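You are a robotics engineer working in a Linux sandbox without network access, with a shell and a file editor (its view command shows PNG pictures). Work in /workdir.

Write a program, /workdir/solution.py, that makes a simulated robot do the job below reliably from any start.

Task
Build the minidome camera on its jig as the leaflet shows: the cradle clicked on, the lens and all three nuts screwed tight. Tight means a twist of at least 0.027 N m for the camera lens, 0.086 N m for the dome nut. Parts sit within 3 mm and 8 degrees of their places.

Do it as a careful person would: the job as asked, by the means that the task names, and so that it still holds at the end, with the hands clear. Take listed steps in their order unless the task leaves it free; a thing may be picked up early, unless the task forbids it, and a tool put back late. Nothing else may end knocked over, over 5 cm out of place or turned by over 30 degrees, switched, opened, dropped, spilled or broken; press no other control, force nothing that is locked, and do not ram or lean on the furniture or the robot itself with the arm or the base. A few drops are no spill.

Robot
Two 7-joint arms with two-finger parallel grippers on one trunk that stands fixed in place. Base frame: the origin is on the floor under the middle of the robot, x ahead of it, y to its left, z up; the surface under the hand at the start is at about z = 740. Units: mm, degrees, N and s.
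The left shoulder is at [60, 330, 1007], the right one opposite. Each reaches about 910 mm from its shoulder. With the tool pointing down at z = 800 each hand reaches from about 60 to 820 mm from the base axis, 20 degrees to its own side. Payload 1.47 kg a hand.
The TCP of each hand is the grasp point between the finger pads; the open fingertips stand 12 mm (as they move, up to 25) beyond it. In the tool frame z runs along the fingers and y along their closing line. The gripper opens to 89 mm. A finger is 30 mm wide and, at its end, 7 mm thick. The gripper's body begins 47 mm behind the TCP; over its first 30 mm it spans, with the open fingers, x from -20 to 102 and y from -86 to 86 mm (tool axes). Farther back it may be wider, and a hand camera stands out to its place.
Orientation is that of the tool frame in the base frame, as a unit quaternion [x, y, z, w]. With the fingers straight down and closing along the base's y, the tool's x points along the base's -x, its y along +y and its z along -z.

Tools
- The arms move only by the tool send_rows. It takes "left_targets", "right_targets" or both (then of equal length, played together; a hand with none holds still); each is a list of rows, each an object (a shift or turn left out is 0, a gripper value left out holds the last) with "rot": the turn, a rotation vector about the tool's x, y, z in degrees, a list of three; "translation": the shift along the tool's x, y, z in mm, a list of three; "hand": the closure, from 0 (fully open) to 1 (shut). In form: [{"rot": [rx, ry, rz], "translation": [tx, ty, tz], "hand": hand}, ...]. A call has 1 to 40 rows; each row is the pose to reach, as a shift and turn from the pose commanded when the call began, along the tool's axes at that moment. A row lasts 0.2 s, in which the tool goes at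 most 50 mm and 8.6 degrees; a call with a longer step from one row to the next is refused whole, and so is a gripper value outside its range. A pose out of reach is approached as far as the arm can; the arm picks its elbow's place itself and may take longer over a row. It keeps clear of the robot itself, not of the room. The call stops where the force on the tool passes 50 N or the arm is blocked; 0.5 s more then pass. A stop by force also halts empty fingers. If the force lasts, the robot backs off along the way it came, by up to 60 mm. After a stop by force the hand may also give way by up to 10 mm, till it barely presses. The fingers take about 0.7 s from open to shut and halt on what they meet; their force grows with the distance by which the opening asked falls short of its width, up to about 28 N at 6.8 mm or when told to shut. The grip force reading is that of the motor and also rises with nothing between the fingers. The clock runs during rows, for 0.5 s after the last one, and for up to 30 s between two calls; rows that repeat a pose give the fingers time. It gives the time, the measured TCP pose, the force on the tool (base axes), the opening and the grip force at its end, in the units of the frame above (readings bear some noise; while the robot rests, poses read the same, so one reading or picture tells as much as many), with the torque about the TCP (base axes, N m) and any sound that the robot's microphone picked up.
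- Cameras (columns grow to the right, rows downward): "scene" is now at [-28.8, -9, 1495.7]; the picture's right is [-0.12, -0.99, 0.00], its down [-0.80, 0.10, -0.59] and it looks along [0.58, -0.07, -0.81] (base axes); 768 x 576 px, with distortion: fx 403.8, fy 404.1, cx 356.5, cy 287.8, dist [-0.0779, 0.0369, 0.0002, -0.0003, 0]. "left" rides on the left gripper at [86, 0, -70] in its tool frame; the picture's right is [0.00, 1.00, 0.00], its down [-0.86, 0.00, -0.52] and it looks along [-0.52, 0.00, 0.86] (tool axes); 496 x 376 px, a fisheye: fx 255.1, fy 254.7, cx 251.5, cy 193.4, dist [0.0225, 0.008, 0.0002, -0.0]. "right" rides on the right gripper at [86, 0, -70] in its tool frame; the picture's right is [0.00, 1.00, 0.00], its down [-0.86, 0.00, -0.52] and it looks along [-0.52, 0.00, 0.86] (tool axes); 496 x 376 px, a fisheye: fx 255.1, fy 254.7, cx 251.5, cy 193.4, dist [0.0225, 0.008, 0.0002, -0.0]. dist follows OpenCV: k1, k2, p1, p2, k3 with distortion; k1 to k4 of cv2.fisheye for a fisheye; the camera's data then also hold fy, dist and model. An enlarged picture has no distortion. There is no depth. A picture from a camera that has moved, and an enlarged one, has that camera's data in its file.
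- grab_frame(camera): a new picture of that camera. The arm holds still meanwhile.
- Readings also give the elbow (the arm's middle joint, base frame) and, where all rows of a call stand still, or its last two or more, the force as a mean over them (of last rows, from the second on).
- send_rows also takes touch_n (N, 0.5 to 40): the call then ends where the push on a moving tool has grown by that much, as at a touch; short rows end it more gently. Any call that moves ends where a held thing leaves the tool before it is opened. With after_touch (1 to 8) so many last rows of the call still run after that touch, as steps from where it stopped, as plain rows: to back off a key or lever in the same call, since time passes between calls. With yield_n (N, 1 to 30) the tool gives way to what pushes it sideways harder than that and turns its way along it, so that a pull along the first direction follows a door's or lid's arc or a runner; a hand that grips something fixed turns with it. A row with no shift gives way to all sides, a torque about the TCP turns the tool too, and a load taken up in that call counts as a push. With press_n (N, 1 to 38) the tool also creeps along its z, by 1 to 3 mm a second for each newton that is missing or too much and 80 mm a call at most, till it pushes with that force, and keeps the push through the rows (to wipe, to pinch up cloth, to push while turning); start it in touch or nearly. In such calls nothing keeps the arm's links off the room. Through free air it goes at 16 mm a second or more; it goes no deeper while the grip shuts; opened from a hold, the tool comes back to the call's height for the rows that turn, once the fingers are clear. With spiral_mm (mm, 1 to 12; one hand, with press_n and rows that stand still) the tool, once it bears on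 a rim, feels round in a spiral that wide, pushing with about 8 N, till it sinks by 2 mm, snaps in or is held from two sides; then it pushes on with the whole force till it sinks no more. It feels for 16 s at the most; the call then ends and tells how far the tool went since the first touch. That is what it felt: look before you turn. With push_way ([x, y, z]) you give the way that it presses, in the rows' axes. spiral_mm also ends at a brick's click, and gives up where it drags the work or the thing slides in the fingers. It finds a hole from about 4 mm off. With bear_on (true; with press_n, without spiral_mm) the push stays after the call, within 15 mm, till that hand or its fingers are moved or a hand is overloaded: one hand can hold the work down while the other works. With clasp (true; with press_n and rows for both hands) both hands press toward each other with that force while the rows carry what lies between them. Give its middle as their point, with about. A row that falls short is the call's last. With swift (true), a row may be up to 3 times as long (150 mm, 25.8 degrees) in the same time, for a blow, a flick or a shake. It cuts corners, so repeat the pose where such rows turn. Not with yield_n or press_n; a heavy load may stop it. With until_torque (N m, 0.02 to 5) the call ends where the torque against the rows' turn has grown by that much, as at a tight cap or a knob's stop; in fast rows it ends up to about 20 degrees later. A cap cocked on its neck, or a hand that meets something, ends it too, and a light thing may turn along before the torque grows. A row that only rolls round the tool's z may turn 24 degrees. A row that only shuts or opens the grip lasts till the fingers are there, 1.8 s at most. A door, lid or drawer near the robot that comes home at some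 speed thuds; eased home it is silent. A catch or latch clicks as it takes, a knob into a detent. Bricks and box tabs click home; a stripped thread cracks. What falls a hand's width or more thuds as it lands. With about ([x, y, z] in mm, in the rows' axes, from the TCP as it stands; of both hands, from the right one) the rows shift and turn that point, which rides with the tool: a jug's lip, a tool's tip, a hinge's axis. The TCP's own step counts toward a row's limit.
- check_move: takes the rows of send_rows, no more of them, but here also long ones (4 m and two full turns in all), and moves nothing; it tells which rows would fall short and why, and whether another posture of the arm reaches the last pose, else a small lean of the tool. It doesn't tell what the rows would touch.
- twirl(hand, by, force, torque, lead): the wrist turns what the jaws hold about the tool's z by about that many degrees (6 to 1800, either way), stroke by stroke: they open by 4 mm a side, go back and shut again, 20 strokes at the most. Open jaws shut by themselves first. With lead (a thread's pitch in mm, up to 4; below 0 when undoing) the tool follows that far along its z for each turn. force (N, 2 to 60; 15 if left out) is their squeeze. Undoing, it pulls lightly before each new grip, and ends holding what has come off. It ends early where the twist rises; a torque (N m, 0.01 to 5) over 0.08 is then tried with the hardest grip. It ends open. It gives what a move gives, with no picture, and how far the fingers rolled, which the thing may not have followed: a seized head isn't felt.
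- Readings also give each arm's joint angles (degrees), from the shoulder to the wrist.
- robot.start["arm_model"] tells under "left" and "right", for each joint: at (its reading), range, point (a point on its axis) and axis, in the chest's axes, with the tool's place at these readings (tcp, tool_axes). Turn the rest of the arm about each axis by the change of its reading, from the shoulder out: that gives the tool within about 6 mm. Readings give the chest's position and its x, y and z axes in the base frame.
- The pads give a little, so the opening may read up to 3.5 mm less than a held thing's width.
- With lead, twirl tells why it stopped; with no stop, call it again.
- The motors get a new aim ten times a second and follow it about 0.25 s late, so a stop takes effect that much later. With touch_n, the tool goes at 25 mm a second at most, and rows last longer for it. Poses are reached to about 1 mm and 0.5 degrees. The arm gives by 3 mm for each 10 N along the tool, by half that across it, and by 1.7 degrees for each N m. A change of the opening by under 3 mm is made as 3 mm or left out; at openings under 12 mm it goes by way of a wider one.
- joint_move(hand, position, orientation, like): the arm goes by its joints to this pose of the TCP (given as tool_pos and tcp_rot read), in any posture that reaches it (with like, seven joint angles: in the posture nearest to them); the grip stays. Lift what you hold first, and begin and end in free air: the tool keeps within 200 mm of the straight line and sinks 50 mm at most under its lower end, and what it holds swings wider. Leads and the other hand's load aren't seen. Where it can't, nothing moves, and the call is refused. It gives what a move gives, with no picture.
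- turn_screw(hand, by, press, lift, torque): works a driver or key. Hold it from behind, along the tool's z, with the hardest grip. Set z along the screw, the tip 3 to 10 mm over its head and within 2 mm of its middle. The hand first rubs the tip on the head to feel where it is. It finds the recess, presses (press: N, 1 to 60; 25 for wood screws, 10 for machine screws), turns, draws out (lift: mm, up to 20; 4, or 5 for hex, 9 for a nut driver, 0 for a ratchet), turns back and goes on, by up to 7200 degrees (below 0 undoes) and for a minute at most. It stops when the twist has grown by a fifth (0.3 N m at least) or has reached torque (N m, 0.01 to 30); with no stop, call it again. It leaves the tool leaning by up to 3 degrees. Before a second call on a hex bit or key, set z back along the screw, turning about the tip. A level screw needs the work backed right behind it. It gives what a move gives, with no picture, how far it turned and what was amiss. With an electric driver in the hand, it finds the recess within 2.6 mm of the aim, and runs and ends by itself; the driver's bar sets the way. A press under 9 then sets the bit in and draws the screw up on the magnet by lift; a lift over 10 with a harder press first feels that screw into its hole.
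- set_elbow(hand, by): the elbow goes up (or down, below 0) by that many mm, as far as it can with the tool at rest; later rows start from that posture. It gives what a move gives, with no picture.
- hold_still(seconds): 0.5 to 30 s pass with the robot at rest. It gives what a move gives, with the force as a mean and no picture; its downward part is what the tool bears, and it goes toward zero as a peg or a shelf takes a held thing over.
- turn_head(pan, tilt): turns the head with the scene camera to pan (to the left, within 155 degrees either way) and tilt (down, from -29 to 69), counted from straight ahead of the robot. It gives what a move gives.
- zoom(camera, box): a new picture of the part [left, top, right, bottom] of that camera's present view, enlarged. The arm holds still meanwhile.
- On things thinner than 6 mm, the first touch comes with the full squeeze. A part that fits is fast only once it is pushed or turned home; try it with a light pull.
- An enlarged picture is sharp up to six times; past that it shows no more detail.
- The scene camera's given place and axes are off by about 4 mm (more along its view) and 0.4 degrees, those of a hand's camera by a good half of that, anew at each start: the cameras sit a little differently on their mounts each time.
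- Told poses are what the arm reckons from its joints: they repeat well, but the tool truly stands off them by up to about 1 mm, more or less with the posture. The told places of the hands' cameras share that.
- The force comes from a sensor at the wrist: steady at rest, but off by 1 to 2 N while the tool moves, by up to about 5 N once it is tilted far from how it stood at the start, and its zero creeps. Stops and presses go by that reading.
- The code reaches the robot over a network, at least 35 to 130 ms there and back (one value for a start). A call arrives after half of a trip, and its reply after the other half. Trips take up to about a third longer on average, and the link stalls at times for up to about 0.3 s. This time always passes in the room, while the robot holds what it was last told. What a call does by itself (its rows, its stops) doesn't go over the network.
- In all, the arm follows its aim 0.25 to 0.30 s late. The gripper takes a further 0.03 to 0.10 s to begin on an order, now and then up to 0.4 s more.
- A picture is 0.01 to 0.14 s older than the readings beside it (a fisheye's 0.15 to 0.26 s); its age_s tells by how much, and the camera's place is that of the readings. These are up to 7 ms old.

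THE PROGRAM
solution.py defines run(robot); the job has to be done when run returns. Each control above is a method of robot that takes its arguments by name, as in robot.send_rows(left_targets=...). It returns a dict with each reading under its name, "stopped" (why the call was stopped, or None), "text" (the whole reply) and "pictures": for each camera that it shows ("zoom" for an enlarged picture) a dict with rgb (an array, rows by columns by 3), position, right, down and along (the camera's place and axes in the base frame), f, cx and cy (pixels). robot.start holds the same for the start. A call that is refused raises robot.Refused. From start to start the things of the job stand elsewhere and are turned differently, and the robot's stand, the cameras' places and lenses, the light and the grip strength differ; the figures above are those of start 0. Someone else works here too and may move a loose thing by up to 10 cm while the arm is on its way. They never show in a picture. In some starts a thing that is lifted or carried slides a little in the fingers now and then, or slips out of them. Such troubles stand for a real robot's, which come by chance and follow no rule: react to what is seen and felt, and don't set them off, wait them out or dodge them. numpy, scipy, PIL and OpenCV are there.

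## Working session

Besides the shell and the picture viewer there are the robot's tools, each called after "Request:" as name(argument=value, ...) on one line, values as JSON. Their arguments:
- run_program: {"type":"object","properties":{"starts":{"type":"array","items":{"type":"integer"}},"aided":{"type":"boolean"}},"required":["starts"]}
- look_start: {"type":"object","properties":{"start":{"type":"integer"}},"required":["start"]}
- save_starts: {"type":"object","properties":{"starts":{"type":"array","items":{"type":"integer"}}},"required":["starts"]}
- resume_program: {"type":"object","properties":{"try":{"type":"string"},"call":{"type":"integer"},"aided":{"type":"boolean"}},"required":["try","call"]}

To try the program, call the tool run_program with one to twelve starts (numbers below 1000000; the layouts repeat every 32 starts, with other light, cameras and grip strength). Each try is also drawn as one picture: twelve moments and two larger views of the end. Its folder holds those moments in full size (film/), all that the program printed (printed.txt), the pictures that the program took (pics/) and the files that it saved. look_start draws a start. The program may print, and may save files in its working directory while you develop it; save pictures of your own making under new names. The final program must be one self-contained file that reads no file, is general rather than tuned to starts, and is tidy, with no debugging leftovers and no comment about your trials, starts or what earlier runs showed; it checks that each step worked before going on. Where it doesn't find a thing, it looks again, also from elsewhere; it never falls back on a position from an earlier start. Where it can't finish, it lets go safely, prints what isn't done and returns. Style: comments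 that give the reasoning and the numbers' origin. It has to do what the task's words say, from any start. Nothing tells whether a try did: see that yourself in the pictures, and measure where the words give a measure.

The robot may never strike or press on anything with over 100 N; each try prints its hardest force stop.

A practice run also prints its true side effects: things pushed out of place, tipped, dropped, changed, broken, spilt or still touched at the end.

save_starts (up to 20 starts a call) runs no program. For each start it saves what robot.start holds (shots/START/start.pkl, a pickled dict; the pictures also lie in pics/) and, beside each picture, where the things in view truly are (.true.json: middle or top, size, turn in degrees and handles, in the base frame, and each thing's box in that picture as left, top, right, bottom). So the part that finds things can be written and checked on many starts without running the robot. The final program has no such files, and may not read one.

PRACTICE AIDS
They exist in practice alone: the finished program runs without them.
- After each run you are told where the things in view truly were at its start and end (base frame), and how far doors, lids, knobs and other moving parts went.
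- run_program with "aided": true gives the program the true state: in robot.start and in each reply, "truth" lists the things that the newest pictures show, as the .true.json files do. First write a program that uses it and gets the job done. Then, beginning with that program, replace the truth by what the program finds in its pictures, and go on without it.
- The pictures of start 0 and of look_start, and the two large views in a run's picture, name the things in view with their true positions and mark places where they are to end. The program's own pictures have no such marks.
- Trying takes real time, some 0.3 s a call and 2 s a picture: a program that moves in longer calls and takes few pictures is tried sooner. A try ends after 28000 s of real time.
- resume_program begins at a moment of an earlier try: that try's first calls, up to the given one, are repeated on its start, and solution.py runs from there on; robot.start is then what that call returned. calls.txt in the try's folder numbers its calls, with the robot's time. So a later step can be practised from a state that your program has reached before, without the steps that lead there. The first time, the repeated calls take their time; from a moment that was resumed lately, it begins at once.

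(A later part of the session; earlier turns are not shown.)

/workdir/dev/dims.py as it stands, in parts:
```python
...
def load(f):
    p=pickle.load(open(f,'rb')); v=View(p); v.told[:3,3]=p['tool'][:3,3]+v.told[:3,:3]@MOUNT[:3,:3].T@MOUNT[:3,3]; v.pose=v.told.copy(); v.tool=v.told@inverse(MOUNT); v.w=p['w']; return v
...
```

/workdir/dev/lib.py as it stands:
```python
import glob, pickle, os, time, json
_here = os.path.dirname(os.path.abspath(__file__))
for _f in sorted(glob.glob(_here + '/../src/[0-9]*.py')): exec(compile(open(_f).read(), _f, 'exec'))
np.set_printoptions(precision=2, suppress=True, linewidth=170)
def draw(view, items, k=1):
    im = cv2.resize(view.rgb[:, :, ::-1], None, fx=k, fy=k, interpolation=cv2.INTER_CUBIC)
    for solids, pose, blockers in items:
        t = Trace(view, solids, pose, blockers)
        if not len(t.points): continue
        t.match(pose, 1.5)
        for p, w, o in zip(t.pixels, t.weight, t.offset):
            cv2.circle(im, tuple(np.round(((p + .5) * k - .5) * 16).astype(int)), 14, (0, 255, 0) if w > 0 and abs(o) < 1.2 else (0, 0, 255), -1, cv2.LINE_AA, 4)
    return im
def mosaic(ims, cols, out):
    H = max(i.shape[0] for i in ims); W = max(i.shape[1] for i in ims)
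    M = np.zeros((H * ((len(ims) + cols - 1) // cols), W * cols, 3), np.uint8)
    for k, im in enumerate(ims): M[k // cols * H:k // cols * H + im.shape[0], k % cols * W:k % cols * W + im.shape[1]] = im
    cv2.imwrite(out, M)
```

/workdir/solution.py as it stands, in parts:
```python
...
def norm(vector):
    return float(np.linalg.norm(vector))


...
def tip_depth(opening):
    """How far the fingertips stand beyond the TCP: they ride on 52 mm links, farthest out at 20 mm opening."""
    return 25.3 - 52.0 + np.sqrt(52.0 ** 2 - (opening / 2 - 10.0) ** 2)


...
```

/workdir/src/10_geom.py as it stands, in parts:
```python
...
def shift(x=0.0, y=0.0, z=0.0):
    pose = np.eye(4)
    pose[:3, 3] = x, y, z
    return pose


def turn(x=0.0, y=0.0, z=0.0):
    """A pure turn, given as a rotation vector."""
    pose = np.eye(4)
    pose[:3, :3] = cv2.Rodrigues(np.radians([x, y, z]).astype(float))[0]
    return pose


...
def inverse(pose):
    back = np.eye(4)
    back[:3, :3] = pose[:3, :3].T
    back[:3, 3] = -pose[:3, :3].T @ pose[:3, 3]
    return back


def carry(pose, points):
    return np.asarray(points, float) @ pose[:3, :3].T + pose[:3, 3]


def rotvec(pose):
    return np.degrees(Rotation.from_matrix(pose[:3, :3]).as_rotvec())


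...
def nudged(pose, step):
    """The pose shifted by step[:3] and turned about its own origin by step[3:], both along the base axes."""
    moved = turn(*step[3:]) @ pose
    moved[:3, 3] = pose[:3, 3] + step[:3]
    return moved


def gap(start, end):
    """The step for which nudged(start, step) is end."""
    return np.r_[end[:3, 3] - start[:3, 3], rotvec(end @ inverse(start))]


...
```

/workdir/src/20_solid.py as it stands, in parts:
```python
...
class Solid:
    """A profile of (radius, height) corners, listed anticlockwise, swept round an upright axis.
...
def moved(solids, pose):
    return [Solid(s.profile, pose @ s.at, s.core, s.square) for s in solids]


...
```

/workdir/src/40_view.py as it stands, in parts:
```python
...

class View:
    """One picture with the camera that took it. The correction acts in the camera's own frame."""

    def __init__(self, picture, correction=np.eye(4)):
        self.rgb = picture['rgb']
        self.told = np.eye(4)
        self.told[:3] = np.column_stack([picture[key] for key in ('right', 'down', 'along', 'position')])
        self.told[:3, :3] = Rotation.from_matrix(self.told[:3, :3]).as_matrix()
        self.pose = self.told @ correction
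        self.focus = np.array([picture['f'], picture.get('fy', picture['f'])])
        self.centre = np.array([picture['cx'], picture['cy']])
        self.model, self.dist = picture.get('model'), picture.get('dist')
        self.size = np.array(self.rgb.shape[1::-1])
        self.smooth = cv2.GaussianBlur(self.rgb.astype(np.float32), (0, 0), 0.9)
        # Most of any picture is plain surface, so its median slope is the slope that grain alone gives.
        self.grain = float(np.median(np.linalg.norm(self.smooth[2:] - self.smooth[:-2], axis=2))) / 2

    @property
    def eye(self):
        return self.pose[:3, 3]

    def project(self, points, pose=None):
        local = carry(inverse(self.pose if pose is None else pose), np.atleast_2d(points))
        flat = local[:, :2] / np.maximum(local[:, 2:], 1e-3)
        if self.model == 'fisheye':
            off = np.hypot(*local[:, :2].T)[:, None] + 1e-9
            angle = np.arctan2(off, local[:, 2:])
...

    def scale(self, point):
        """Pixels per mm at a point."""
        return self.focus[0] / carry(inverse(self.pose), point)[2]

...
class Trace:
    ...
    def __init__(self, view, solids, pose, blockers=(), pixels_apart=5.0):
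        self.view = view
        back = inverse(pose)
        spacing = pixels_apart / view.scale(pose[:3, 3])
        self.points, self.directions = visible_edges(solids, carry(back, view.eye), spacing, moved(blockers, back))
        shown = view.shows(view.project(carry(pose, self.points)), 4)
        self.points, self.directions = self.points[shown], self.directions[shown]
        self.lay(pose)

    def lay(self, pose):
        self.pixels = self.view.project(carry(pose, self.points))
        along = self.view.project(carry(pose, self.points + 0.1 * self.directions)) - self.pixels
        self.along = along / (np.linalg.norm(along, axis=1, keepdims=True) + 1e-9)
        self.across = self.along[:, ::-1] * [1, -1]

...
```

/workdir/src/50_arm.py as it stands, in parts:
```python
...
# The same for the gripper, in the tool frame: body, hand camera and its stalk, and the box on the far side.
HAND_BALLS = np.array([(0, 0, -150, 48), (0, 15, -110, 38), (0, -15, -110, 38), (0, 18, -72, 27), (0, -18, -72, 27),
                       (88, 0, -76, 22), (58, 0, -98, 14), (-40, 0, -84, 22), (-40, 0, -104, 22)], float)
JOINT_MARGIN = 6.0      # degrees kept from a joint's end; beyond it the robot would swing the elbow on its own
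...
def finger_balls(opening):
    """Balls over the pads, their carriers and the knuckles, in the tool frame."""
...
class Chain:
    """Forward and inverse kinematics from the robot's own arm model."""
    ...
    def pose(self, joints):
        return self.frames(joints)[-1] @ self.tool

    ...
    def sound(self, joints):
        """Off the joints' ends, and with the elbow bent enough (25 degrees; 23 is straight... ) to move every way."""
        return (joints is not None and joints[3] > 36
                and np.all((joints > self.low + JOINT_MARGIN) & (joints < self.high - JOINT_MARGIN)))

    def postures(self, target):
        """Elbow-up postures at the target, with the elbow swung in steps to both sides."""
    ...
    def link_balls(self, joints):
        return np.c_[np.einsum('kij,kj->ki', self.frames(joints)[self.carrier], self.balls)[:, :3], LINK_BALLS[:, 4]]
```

```bash
cd /workdir; cat > /tmp/r.py <<'E'
import sys; sys.path.insert(0,'dev')
from dims import *
def down(yaw): return turn(z=yaw) @ turn(y=180)
o=pickle.load(open(f'shots/0/start.pkl','rb'))
ch=Chain(o['arm_model']['right'],shift(0,0,1007))
eye=np.array([-28,0,1496.])
for p in ((330,-310,1200),(300,-310,1250),(400,-300,1250),(250,-320,1150),(350,-320,1150)):
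    qs=ch.postures(shift(*p)@down(-90)); 
    if not qs: print(p,'none'); continue
    q=qs[0]; b=ch.link_balls(q); T=ch.pose(q)
    hb=np.vstack([HAND_BALLS,finger_balls(88)]); hb=np.c_[carry(T,hb[:,:3]),hb[:,3]]; a=np.vstack([b,hb]); a=a[a[:,2]<1450]
    k=(1496-740)/(1496-a[:,2]); sh=eye+(a[:,:3]-eye)*k[:,None]; r=a[:,3]*k
    m=(sh[:,0]+r>300)&(sh[:,0]-r<950)
    print(p,q.round(),'wall',(b[:,1]-b[:,3]).min()+488,(hb[:,1]-hb[:,3]).min()+488,'shadow y',(sh[m,1]+r[m]).max() if m.any() else None)
for s in range(16):
    th={}
    for f in glob.glob(f'/workdir/shots/{s}/pics/*.true.json'):
        for t in json.load(open(f))['things']: th[(t['name'],tuple(t['centre']))]=t
    for t in th.values():
        if (t['foot_top_z'][0]!=740 or t['tilt']) and 'sealing' not in t['name'] or t['name'].split()[-1] in('leaflet','carton'): print(s,t)
E
python3 /tmp/r.py
```

```text
(330, -310, 1200) [  4. -33.   0. 108.   0. 105. -86.] wall 26.652642429482512 116.01017668687842 shadow y -731.1730028577682
(300, -310, 1250) [  5. -32.   0.  98.   0. 115. -85.] wall 25.794491918099197 115.99958002717511 shadow y -876.0280830045323
(400, -300, 1250) [  5. -16.  -0.  85.   0. 111. -85.] wall 32.77756978090781 125.9984521301858 shadow y -1056.9703122778976
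(250, -320, 1150) [  3. -51.   0. 126.   0. 105. -87.] wall 24.788577664484137 106.00004847850283 shadow y -587.9930966160338
(350, -320, 1150) [  2. -33.   0. 117.   0.  97. -88.] wall 30.986914478672702 106.00069901116649 shadow y -649.9047927219273
5 {'name': 'camera board', 'centre': [665.0, -66.0, 758.0], 'size': [42.0, 42.0, 12.0], 'yaw': -120.0, 'tilt': 5, 'foot_top_z': [751.0, 766.0], 'box': [145, 222, 170, 245]}
5 {'name': 'yellow network plug', 'centre': [661.0, 376.0, 746.0], 'size': [15.0, 13.0, 49.0], 'yaw': -90.0, 'tilt': 90, 'foot_top_z': [740.0, 753.0], 'box': [378, 219, 391, 240]}
6 {'name': 'yellow network plug', 'centre': [661.0, 426.0, 746.0], 'size': [15.0, 13.0, 49.0], 'yaw': -90.0, 'tilt': 90, 'foot_top_z': [740.0, 753.0], 'box': [395, 156, 412, 188]}
6 {'name': 'green power plug', 'centre': [660.0, 491.0, 746.0], 'size': [13.0, 13.0, 46.0], 'yaw': -90.0, 'tilt': 90, 'foot_top_z': [740.0, 753.0], 'box': [429, 158, 443, 186]}Traceback (most recent call last):
  File "/tmp/r.py", line 20, in <module>
    if (t['foot_top_z'][0]!=740 or t['tilt']) and 'sealing' not in t['name'] or t['name'].split()[-1] in('leaflet','carton'): print(s,t)
        ~^^^^^^^^^^^^^^
KeyError: 'foot_top_z'
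```

```bash
cd /workdir; python3 - <<'E'
import json,glob
for s in range(16):
    th={}
    for f in glob.glob(f'/workdir/shots/{s}/pics/*.true.json'):
        for t in json.load(open(f))['things']: th[(t['name'],tuple(t['centre']))]=t
    for t in th.values():
        n=t['name'].split()[-1]
        if n in('plug','lead'): continue
        if n in('leaflet','carton') or ((t['foot_top_z'][0]!=740 or t['tilt']) and 'sealing' not in t['name']): print(s,t)
E
cat > src/30_parts.py <<'E'
# ---------------------------------------------------------------- the parts, as measured (mm)
# A part's origin is the middle of its underside. Assembled, its x axis points away from the gland.

THIRDS = (0, 120, 240)
PINS = ((15, 15), (-6, -15))
STUD_CIRCLE, STUD_TOP = 54.0, 31.5


def radial(radius, angle):
    return turn(z=angle) @ shift(radius)


def tube(inner, outer, bottom, top, at=None):
    return Solid([(inner, bottom), (outer, bottom), (outer, top), (inner, top)], at)


def spot(radius, height, at=None):
    """A flat round mark."""
    return rod(radius, height - 0.02, height, at)


def peg(radius, bottom, top, tip, taper, at):
    return Solid([(0, bottom), (radius, bottom), (radius, top - taper), (tip, top), (0, top)], at)


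class Kind:
    """One sort of part: its shape, how the fingers take it, and where it sits above the jig's top.

    period is the turn after which it looks the same (0 if it is round); width is what the fingers close on, with
    their tips at the height tip; ways are the hand's turns that fit its sides (None: any); seat is the height
    of its underside when it is home, and guide how much higher it is when it first meets what takes it.
    """

    def __init__(self, name, solids, period, width, tip, seat, guide, ways=None, aside=0.0, clear=()):
        self.name, self.solids, self.period, self.seat, self.guide = name, solids, period, seat, guide
        self.width, self.tip, self.ways, self.aside = width, tip, ways, aside
        self.bulk = [*solids, *clear]
        self.height = max(carry(solid.at, solid.high)[2] for solid in self.bulk)
        self.radius = max(norm(solid.at[:2, 3]) + norm(solid.high[:2]) / (1.0 if solid.square else np.sqrt(2))
                          for solid in solids)


SIDES = (0, 90, 180, 270)

# The jig's origin is the middle of its four screws, on its top.
JIG = [box(153.8, 158.4, -12, 0),
       *[rod(2.85, 0, 0.6, shift(x, y)) for x in (-67.6, 67.6) for y in (-70, 70)],
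       *[peg(4, 0, 10, 2.25, 2.9, shift(x, side * y)) for side in (1, -1)
         for x, y in ((49.65, 13.6), (21.65, 41.6), (-16.55, 51.9), (-40.15, 38.3))]]
JIG_HEIGHT = 12.0
NEST = shift(-2.35)

# The base is taken across its 84 mm drum, 4.3 mm off the middle: there the fingers pass between lugs and pegs.
BASE = Kind('dome base', [
    Solid([(0, 0), (42, 0), (42, 12), (34.55, 12), (34.55, 15.5), (31.9, 15.5), (31.9, 5), (0, 5)]),
    *[rod(9, 0, 11.9, radial(STUD_CIRCLE - 5, angle), core=(5, 0)) for angle in THIRDS],
    *[peg(2.5, 11.9, STUD_TOP, 1.4, 1.9, radial(STUD_CIRCLE, angle)) for angle in THIRDS],
    *[Solid([(0, 5), (3.85, 5), (3.85, 12), (2, 12), (2, 16.9), (0.9, 19.1), (0, 19.1)], shift(*at)) for at in PINS],
    *[rod(2.9, 5, 12, shift(*at)) for at in ((15, -15), (-15, 15), (-16, -15))],
    peg(5.5, 0, 17.3, 3, 4.8, shift(-41.5, 0, 6.3) @ turn(y=-90))],
    period=360, width=84, tip=6.5, seat=0, guide=10, ways=(0, 180), aside=4.3)
SEAL = Kind('sealing ring', [tube(36, 41, 0, 4)], period=0, width=82, tip=0.0, seat=12, guide=3.5)
# The board is too thin for its edges and is taken by its plug.
BOARD = Kind('camera board', [
    box(42, 42, 0, 2), box(14, 14, 2, 12, chamfer=1.3), box(4.5, 18, 2, 7, shift(-18.5, 3)),
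    box(12, 5, 2, 3, shift(-1.9, 17.7)), box(5, 12, 2, 3, shift(17.8, 0)), box(8, 5, 2, 3, shift(8.2, -17.7)),
    *[spot(2.8, 2.3, shift(*at)) for at in PINS]],
    period=360, width=14, tip=5.5, seat=12, guide=7.1, ways=SIDES)
CRADLE = Kind('sensor cradle', [
    box(24, 24, 0, 10),
    Solid([(0, 10), (14.8, 10), (14.8, 19), (13.57, 19), (12.36, 17.8), (12.36, 12.2), (0, 12.2)], square=True)],
    period=90, width=29.6, tip=7.5, seat=14, guide=10, ways=SIDES)
BLOCK = Kind('sensor block', [
    box(24, 24, 0, 14.9), box(5, 5, 14.9, 15.2),
    Solid([(6.23, 14.9), (8.48, 14.9), (8.48, 19.9), (7.04, 19.9), (6.23, 19.05)])],
    period=90, width=24, tip=7.8, seat=26.2, guide=6.8, ways=SIDES)
LENS = Kind('camera lens', [Solid([(0, 0), (6.1, 0), (6.1, 3.8), (8, 3.8), (8, 16.4), (7.3, 17.7), (5.8, 17.7),
                                   (0, 17.7)])], period=0, width=16, tip=5.5, seat=42.3, guide=3.8)
INFRARED = Kind('infrared ring', [
    tube(9.1, 19.95, 0, 7.95), *[spot(2.1, 8.5, radial(16.27, angle)) for angle in range(0, 360, 30)]],
    period=30, width=39.9, tip=1.5, seat=41.1, guide=19)
HOOD = Kind('lens hood', [Solid([(8.63, 0), (12.47, 0), (12.47, 10.9), (9.45, 10.9), (8.63, 10.1)])],
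            period=0, width=24.9, tip=2.0, seat=49.1, guide=11)
# The clear dome gives no edges to rely on, but it is in the way, and it is what the fingers take.
COVER = Kind('dome cover', [
    Solid([(34, 0), (42, 0), (42, 6), (26.8, 12), (26.7, 12), (26.7, 6)]),
    *[tube(2.93, 9, 0, 5.9, radial(STUD_CIRCLE, angle)) for angle in THIRDS],
    *[box(9, 16, 0, 5.9, radial(45, angle)) for angle in THIRDS]],
    period=120, width=54, tip=13.5, seat=16, guide=15.5,
    clear=[rod(27, 12, 38), rod(24, 38, 47), rod(18, 47, 55.5)])
NUT = Kind('dome nut', [Solid([(2.82, 0), (6, 0), (6, 3.9), (8.5, 3.9), (8.5, 14), (2.82, 14)])],
           period=0, width=17, tip=5.0, seat=21.9, guide=9.6)


def fingers(opening):
    """The two fingertips in the tool frame: a 2 mm pad on a slightly larger plate."""
    solids = []
    for side in (1, -1):
        at = shift(0, side * opening / 2, tip_depth(opening)) @ turn(x=-90 * side)
        solids += [rod(3.4, 0, 2.05, shift(z=-19.8) @ at, core=(11.4, 15.6)),
                   rod(4.3, 2.05, 7.05, shift(z=-19.4) @ at, core=(11.65, 15.7))]
    return solids


def knuckles(opening):
    """What else of the gripper can hide things from the hand camera."""
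    tip, half = tip_depth(opening), opening / 2
    return [box(56, 104, -90, -47),
            *[box(20, 6.5, tip - 50, tip - 9, shift(0, side * (half + 10.4))) for side in (1, -1)],
            *[box(24, 34, tip - 70, tip - 39, shift(0, side * (half + 17))) for side in (1, -1)]]


E
cat > dev/build.py <<'E'
import sys, glob, os
os.chdir(os.path.dirname(os.path.abspath(__file__)) + '/..')
text = ''.join(open(f).read() for f in sorted(glob.glob('src/[0-9]*.py'))).rstrip('\n') + '\n'
for f in sys.argv[1:]: text += '\n\n' + open(f).read()
compile(text, 'solution.py', 'exec')
open('solution.py', 'w').write(text); print(text.count('\n'), 'lines')
E
```

```text
5 {'name': 'camera board', 'centre': [665.0, -66.0, 758.0], 'size': [42.0, 42.0, 12.0], 'yaw': -120.0, 'tilt': 5, 'foot_top_z': [751.0, 766.0], 'box': [145, 222, 170, 245]}
6 {'name': 'leaflet', 'centre': [949.0, -40.0, 873.0], 'size': [420.0, 193.0, 265.0], 'yaw': -91.0, 'tilt': 0, 'foot_top_z': [740.0, 1005.0], 'box': [4, 245, 241, 408]}
7 {'name': 'drying sachet carton', 'centre': [878.0, -414.0, 757.0], 'size': [110.0, 60.0, 35.0], 'yaw': -152.0, 'tilt': 0, 'foot_top_z': [740.0, 775.0], 'box': [32, 270, 78, 312]}
8 {'name': 'drying sachet carton', 'centre': [878.0, -514.0, 757.0], 'size': [110.0, 60.0, 35.0], 'yaw': -152.0, 'tilt': 0, 'foot_top_z': [740.0, 775.0], 'box': [11, 265, 54, 308]}
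10 {'name': 'camera board', 'centre': [743.0, -32.0, 754.0], 'size': [42.0, 42.0, 12.0], 'yaw': 27.0, 'tilt': 17, 'foot_top_z': [740.0, 767.0]}
13 {'name': 'drying sachet carton', 'centre': [878.0, -514.0, 757.0], 'size': [110.0, 60.0, 35.0], 'yaw': -152.0, 'tilt': 0, 'foot_top_z': [740.0, 775.0], 'box': [21, 250, 70, 298]}
```

```bash
cd /workdir; python3 - <<'E'
import re
s=open('src/40_view.py').read()
a=s.index('class View:'); b=s.index('    @property\n    def eye')
s=s[:a]+'''def camera_pose(picture):
    pose = np.eye(4)
    pose[:3] = np.column_stack([picture[key] for key in ('right', 'down', 'along', 'position')])
    pose[:3, :3] = Rotation.from_matrix(pose[:3, :3]).as_matrix()
    return pose


class View:
    """One picture with the camera that took it."""

    def __init__(self, picture):
        self.rgb = picture['rgb']
        self.pose = camera_pose(picture)
        self.focus = np.array([picture['f'], picture.get('fy', picture['f'])])
        self.centre = np.array([picture['cx'], picture['cy']])
        self.model, self.dist = picture.get('model'), picture.get('dist')
        self.size = np.array(self.rgb.shape[1::-1])
        self.smooth = cv2.GaussianBlur(self.rgb.astype(np.float32), (0, 0), 0.9)
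        # Most of any picture is plain surface, so its median slope is the slope that grain alone gives.
        self.grain = float(np.median(np.linalg.norm(self.smooth[2:] - self.smooth[:-2], axis=2))) / 2

'''+s[b:]
s=s.replace('''        self.lay(pose)
        half = int(np.ceil(reach)) + 2
''','''        self.lay(pose)
        if not len(self.points):
            self.offset, self.weight, self.found = np.zeros(0), np.zeros(0), self.pixels
            return
        half = int(np.ceil(reach)) + 2
''')
s=s.replace('''    def scale(self, point):''','''    def window(self, point, radius, pose=None):
        """The box of pixels round a ball, moved to lie within the picture."""
        pose = self.pose if pose is None else pose
        half = np.clip(radius / norm(point - pose[:3, 3]) * self.focus[0], self.size[1] / 12, self.size[1] / 2 - 1)
        middle = np.clip(self.project(point, pose)[0], half, self.size - 1 - half)
        return [int(round(edge)) for edge in (*middle - half, *middle + half)]

    def scale(self, point):''')
open('src/40_view.py','w').write(s)
s=open('src/50_arm.py').read()
s=s.replace('''HAND_BALLS = np.array([(0, 0, -150, 48), (0, 15, -110, 38), (0, -15, -110, 38), (0, 18, -72, 27), (0, -18, -72, 27),
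                       (88, 0, -76, 22), (58, 0, -98, 14), (-40, 0, -84, 22), (-40, 0, -104, 22)], float)''','''HAND_BALLS = np.array([(0, 0, -150, 48), (0, 15, -110, 38), (0, -15, -110, 38), (0, 26, -72, 28), (0, 0, -72, 28),
                       (0, -26, -72, 28), (88, 0, -76, 22), (58, 0, -98, 14), (-40, 0, -84, 22), (-40, 0, -104, 22)])''')
s=s.replace('''"""Off the joints' ends, and with the elbow bent enough (25 degrees; 23 is straight... ) to move every way."""
        return (joints is not None and joints[3] > 36''','''"""Off the joints' ends, and with the elbow bent enough to move every way (it is straight at 24 degrees)."""
        return (joints is not None and joints[3] > 38''')
open('src/50_arm.py','w').write(s)
E
cat > src/60_drive.py <<'E'
# ---------------------------------------------------------------- driving an arm

FULLY_OPEN = 88.8
# The hand camera as it is meant to sit: at (86, 0, -70), pitched by 31.2 degrees toward the fingers.
CAMERA_MOUNT = shift(86, 0, -70) @ turn(y=-31.17) @ turn(z=90)
DOWN = turn(y=180)


class Trouble(Exception):
    """Something went wrong that a new look and a new try may mend."""


def between(start, end, mm=45.0, degrees=8.0):
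    """Poses along the straight way; by default a little under the 50 mm and 8.6 degrees that a row may take."""
    step = gap(start, end)
    count = int(max(norm(step[:3]) / mm, norm(step[3:]) / degrees)) + 1
    return [nudged(start, step * k / count) for k in range(1, count + 1)]


class Arm:
    """One arm with its gripper and camera, and its latest readings."""

    def __init__(self, robot, side):
        self.robot, self.side = robot, side
        chest = shift(*robot.start['chest position'])
        chest[:3, :3] = np.array(robot.start['chest axes']).T
        self.chain = Chain(robot.start['arm_model'][side], chest)
        self.lens = View(robot.start['pictures'][side])
        self.mount = CAMERA_MOUNT
        self.note(robot.start)

    def note(self, reply):
        self.tool = shift(*reply[self.side + '_tool_pos'])
        self.tool[:3, :3] = Rotation.from_quat(reply[self.side + '_tcp_rot']).as_matrix()
        self.joints = np.array(reply[self.side + '_joint angles'])
        self.force = np.array(reply[self.side + '_force'])
        self.torque = np.array(reply[self.side + '_ft_torque'])
        self.opening = reply[self.side + '_width']
        return reply['stopped']

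    def follow(self, poses, opening=None, rest=0, **options):
        """Plays poses as rows, then rests for some rows more. Returns why it was stopped, if it was.

        Rows are reckoned from the measured pose, so a steady gap between aim and arm drops out.
        """
        poses = [*poses, *[poses[-1]] * rest]
        grip = {} if opening is None else {'hand': float(np.clip(1 - opening / FULLY_OPEN, 0, 1))}
        while poses:
            rows = []
            for pose in poses[:40]:
                step = inverse(self.tool) @ pose
                if norm(rotvec(step)) > 170:      # near a half turn a rotation vector flips over
                    break
                rows.append({'translation': step[:3, 3].tolist(), 'rot': rotvec(step).tolist(), **grip})
            poses = poses[len(rows):]
            stopped = self.note(self.robot.send_rows(**{self.side + '_targets': rows}, **options))
            if stopped:
                return stopped
        return None

    def go(self, pose, opening=None, rest=1, mm=45.0, **options):
        return self.follow(between(self.tool, pose, mm), opening, rest, **options)

    def jump(self, joints):
        pose = self.chain.pose(joints)
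        return self.note(self.robot.joint_move(
            hand=self.side, position=pose[:3, 3].tolist(), like=joints.tolist(),
            orientation=Rotation.from_matrix(pose[:3, :3]).as_quat().tolist()))

    def look(self, point, radius):
        """An enlarged picture of a ball. The camera's told place is rounded, so it is reckoned from the tool."""
        window = self.lens.window(point, radius, self.tool @ self.mount)
        view = View(self.robot.zoom(camera=self.side, box=window)['pictures']['zoom'])
        self.tool[:3, :3] = view.pose[:3, :3] @ self.mount[:3, :3].T
        view.pose = self.tool @ self.mount
        return view

    def hand_solids(self):
        return moved(fingers(self.opening) + knuckles(self.opening), self.tool)


E
cat > dev/collect2.py <<'E'
def run(robot):
    import pickle, time
    arms = {s: Arm(robot, s) for s in ('left', 'right')}
    out = dict(start={k: v for k, v in robot.start.items() if k != 'pictures'})
    class Tap:
        def __getattr__(self, n):
            def call(**k):
                o = getattr(robot, n)(**k)
                if n == 'zoom': out['last'] = dict(o['pictures']['zoom'], truth=o.get('truth'))
                return o
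            return call
    for s, a in arms.items():
        a.robot = Tap()
        t0 = a.tool.copy()
        a.look(carry(a.tool, [0, 0, -3]), 62); out['fing_' + s] = dict(out['last'], tool=t0, w=a.opening)
    for s, a in arms.items():
        q = a.chain.postures(shift(350, -305 if s == 'right' else 330, 1180) @ turn(z=-90) @ DOWN)[0]
        print(a.jump(q), q.round(), a.joints)
    o = robot.turn_head(pan=-8, tilt=50)
    o = robot.grab_frame(camera='scene'); out['scene'] = dict(o['pictures']['scene'], truth=o.get('truth'))
    whole = View(o['pictures']['scene'])
    out['tiles'] = []
    for x, ys, r in ((430, (-480, -170, 140, 400), 185), (760, (-480, -170, 140, 400), 200)):
        for y in ys:
            o = robot.zoom(camera='scene', box=whole.window(np.array([x, y, 740.0]), r))
            out['tiles'].append(dict(o['pictures']['zoom'], truth=o.get('truth')))
    pickle.dump(out, open('survey.pkl', 'wb'))
E
python3 dev/build.py dev/collect2.py; python3 - <<'E'
import sys; sys.path.insert(0,'/workdir/dev')
from lib import *
print(CAMERA_MOUNT)
for k in (BASE,SEAL,BOARD,CRADLE,BLOCK,LENS,INFRARED,HOOD,COVER,NUT): print(k.name,k.radius,k.height)
E
```

```text
718 lines
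[[  0.    -0.86  -0.52  86.  ]
 [  1.     0.     0.     0.  ]
 [  0.    -0.52   0.86 -70.  ]
 [  0.     0.     0.     1.  ]]
dome base 60.76860229593982 31.5
sealing ring 41.0 4.0
camera board 29.698484809834994 12.0
sensor cradle 20.930360723121808 19.0
sensor block 16.97056274847714 19.9
camera lens 8.0 17.7
infrared ring 19.95 8.5
lens hood 12.469999999999999 10.9
dome cover 63.0 55.5
dome nut 8.499999999999998 14.0
```

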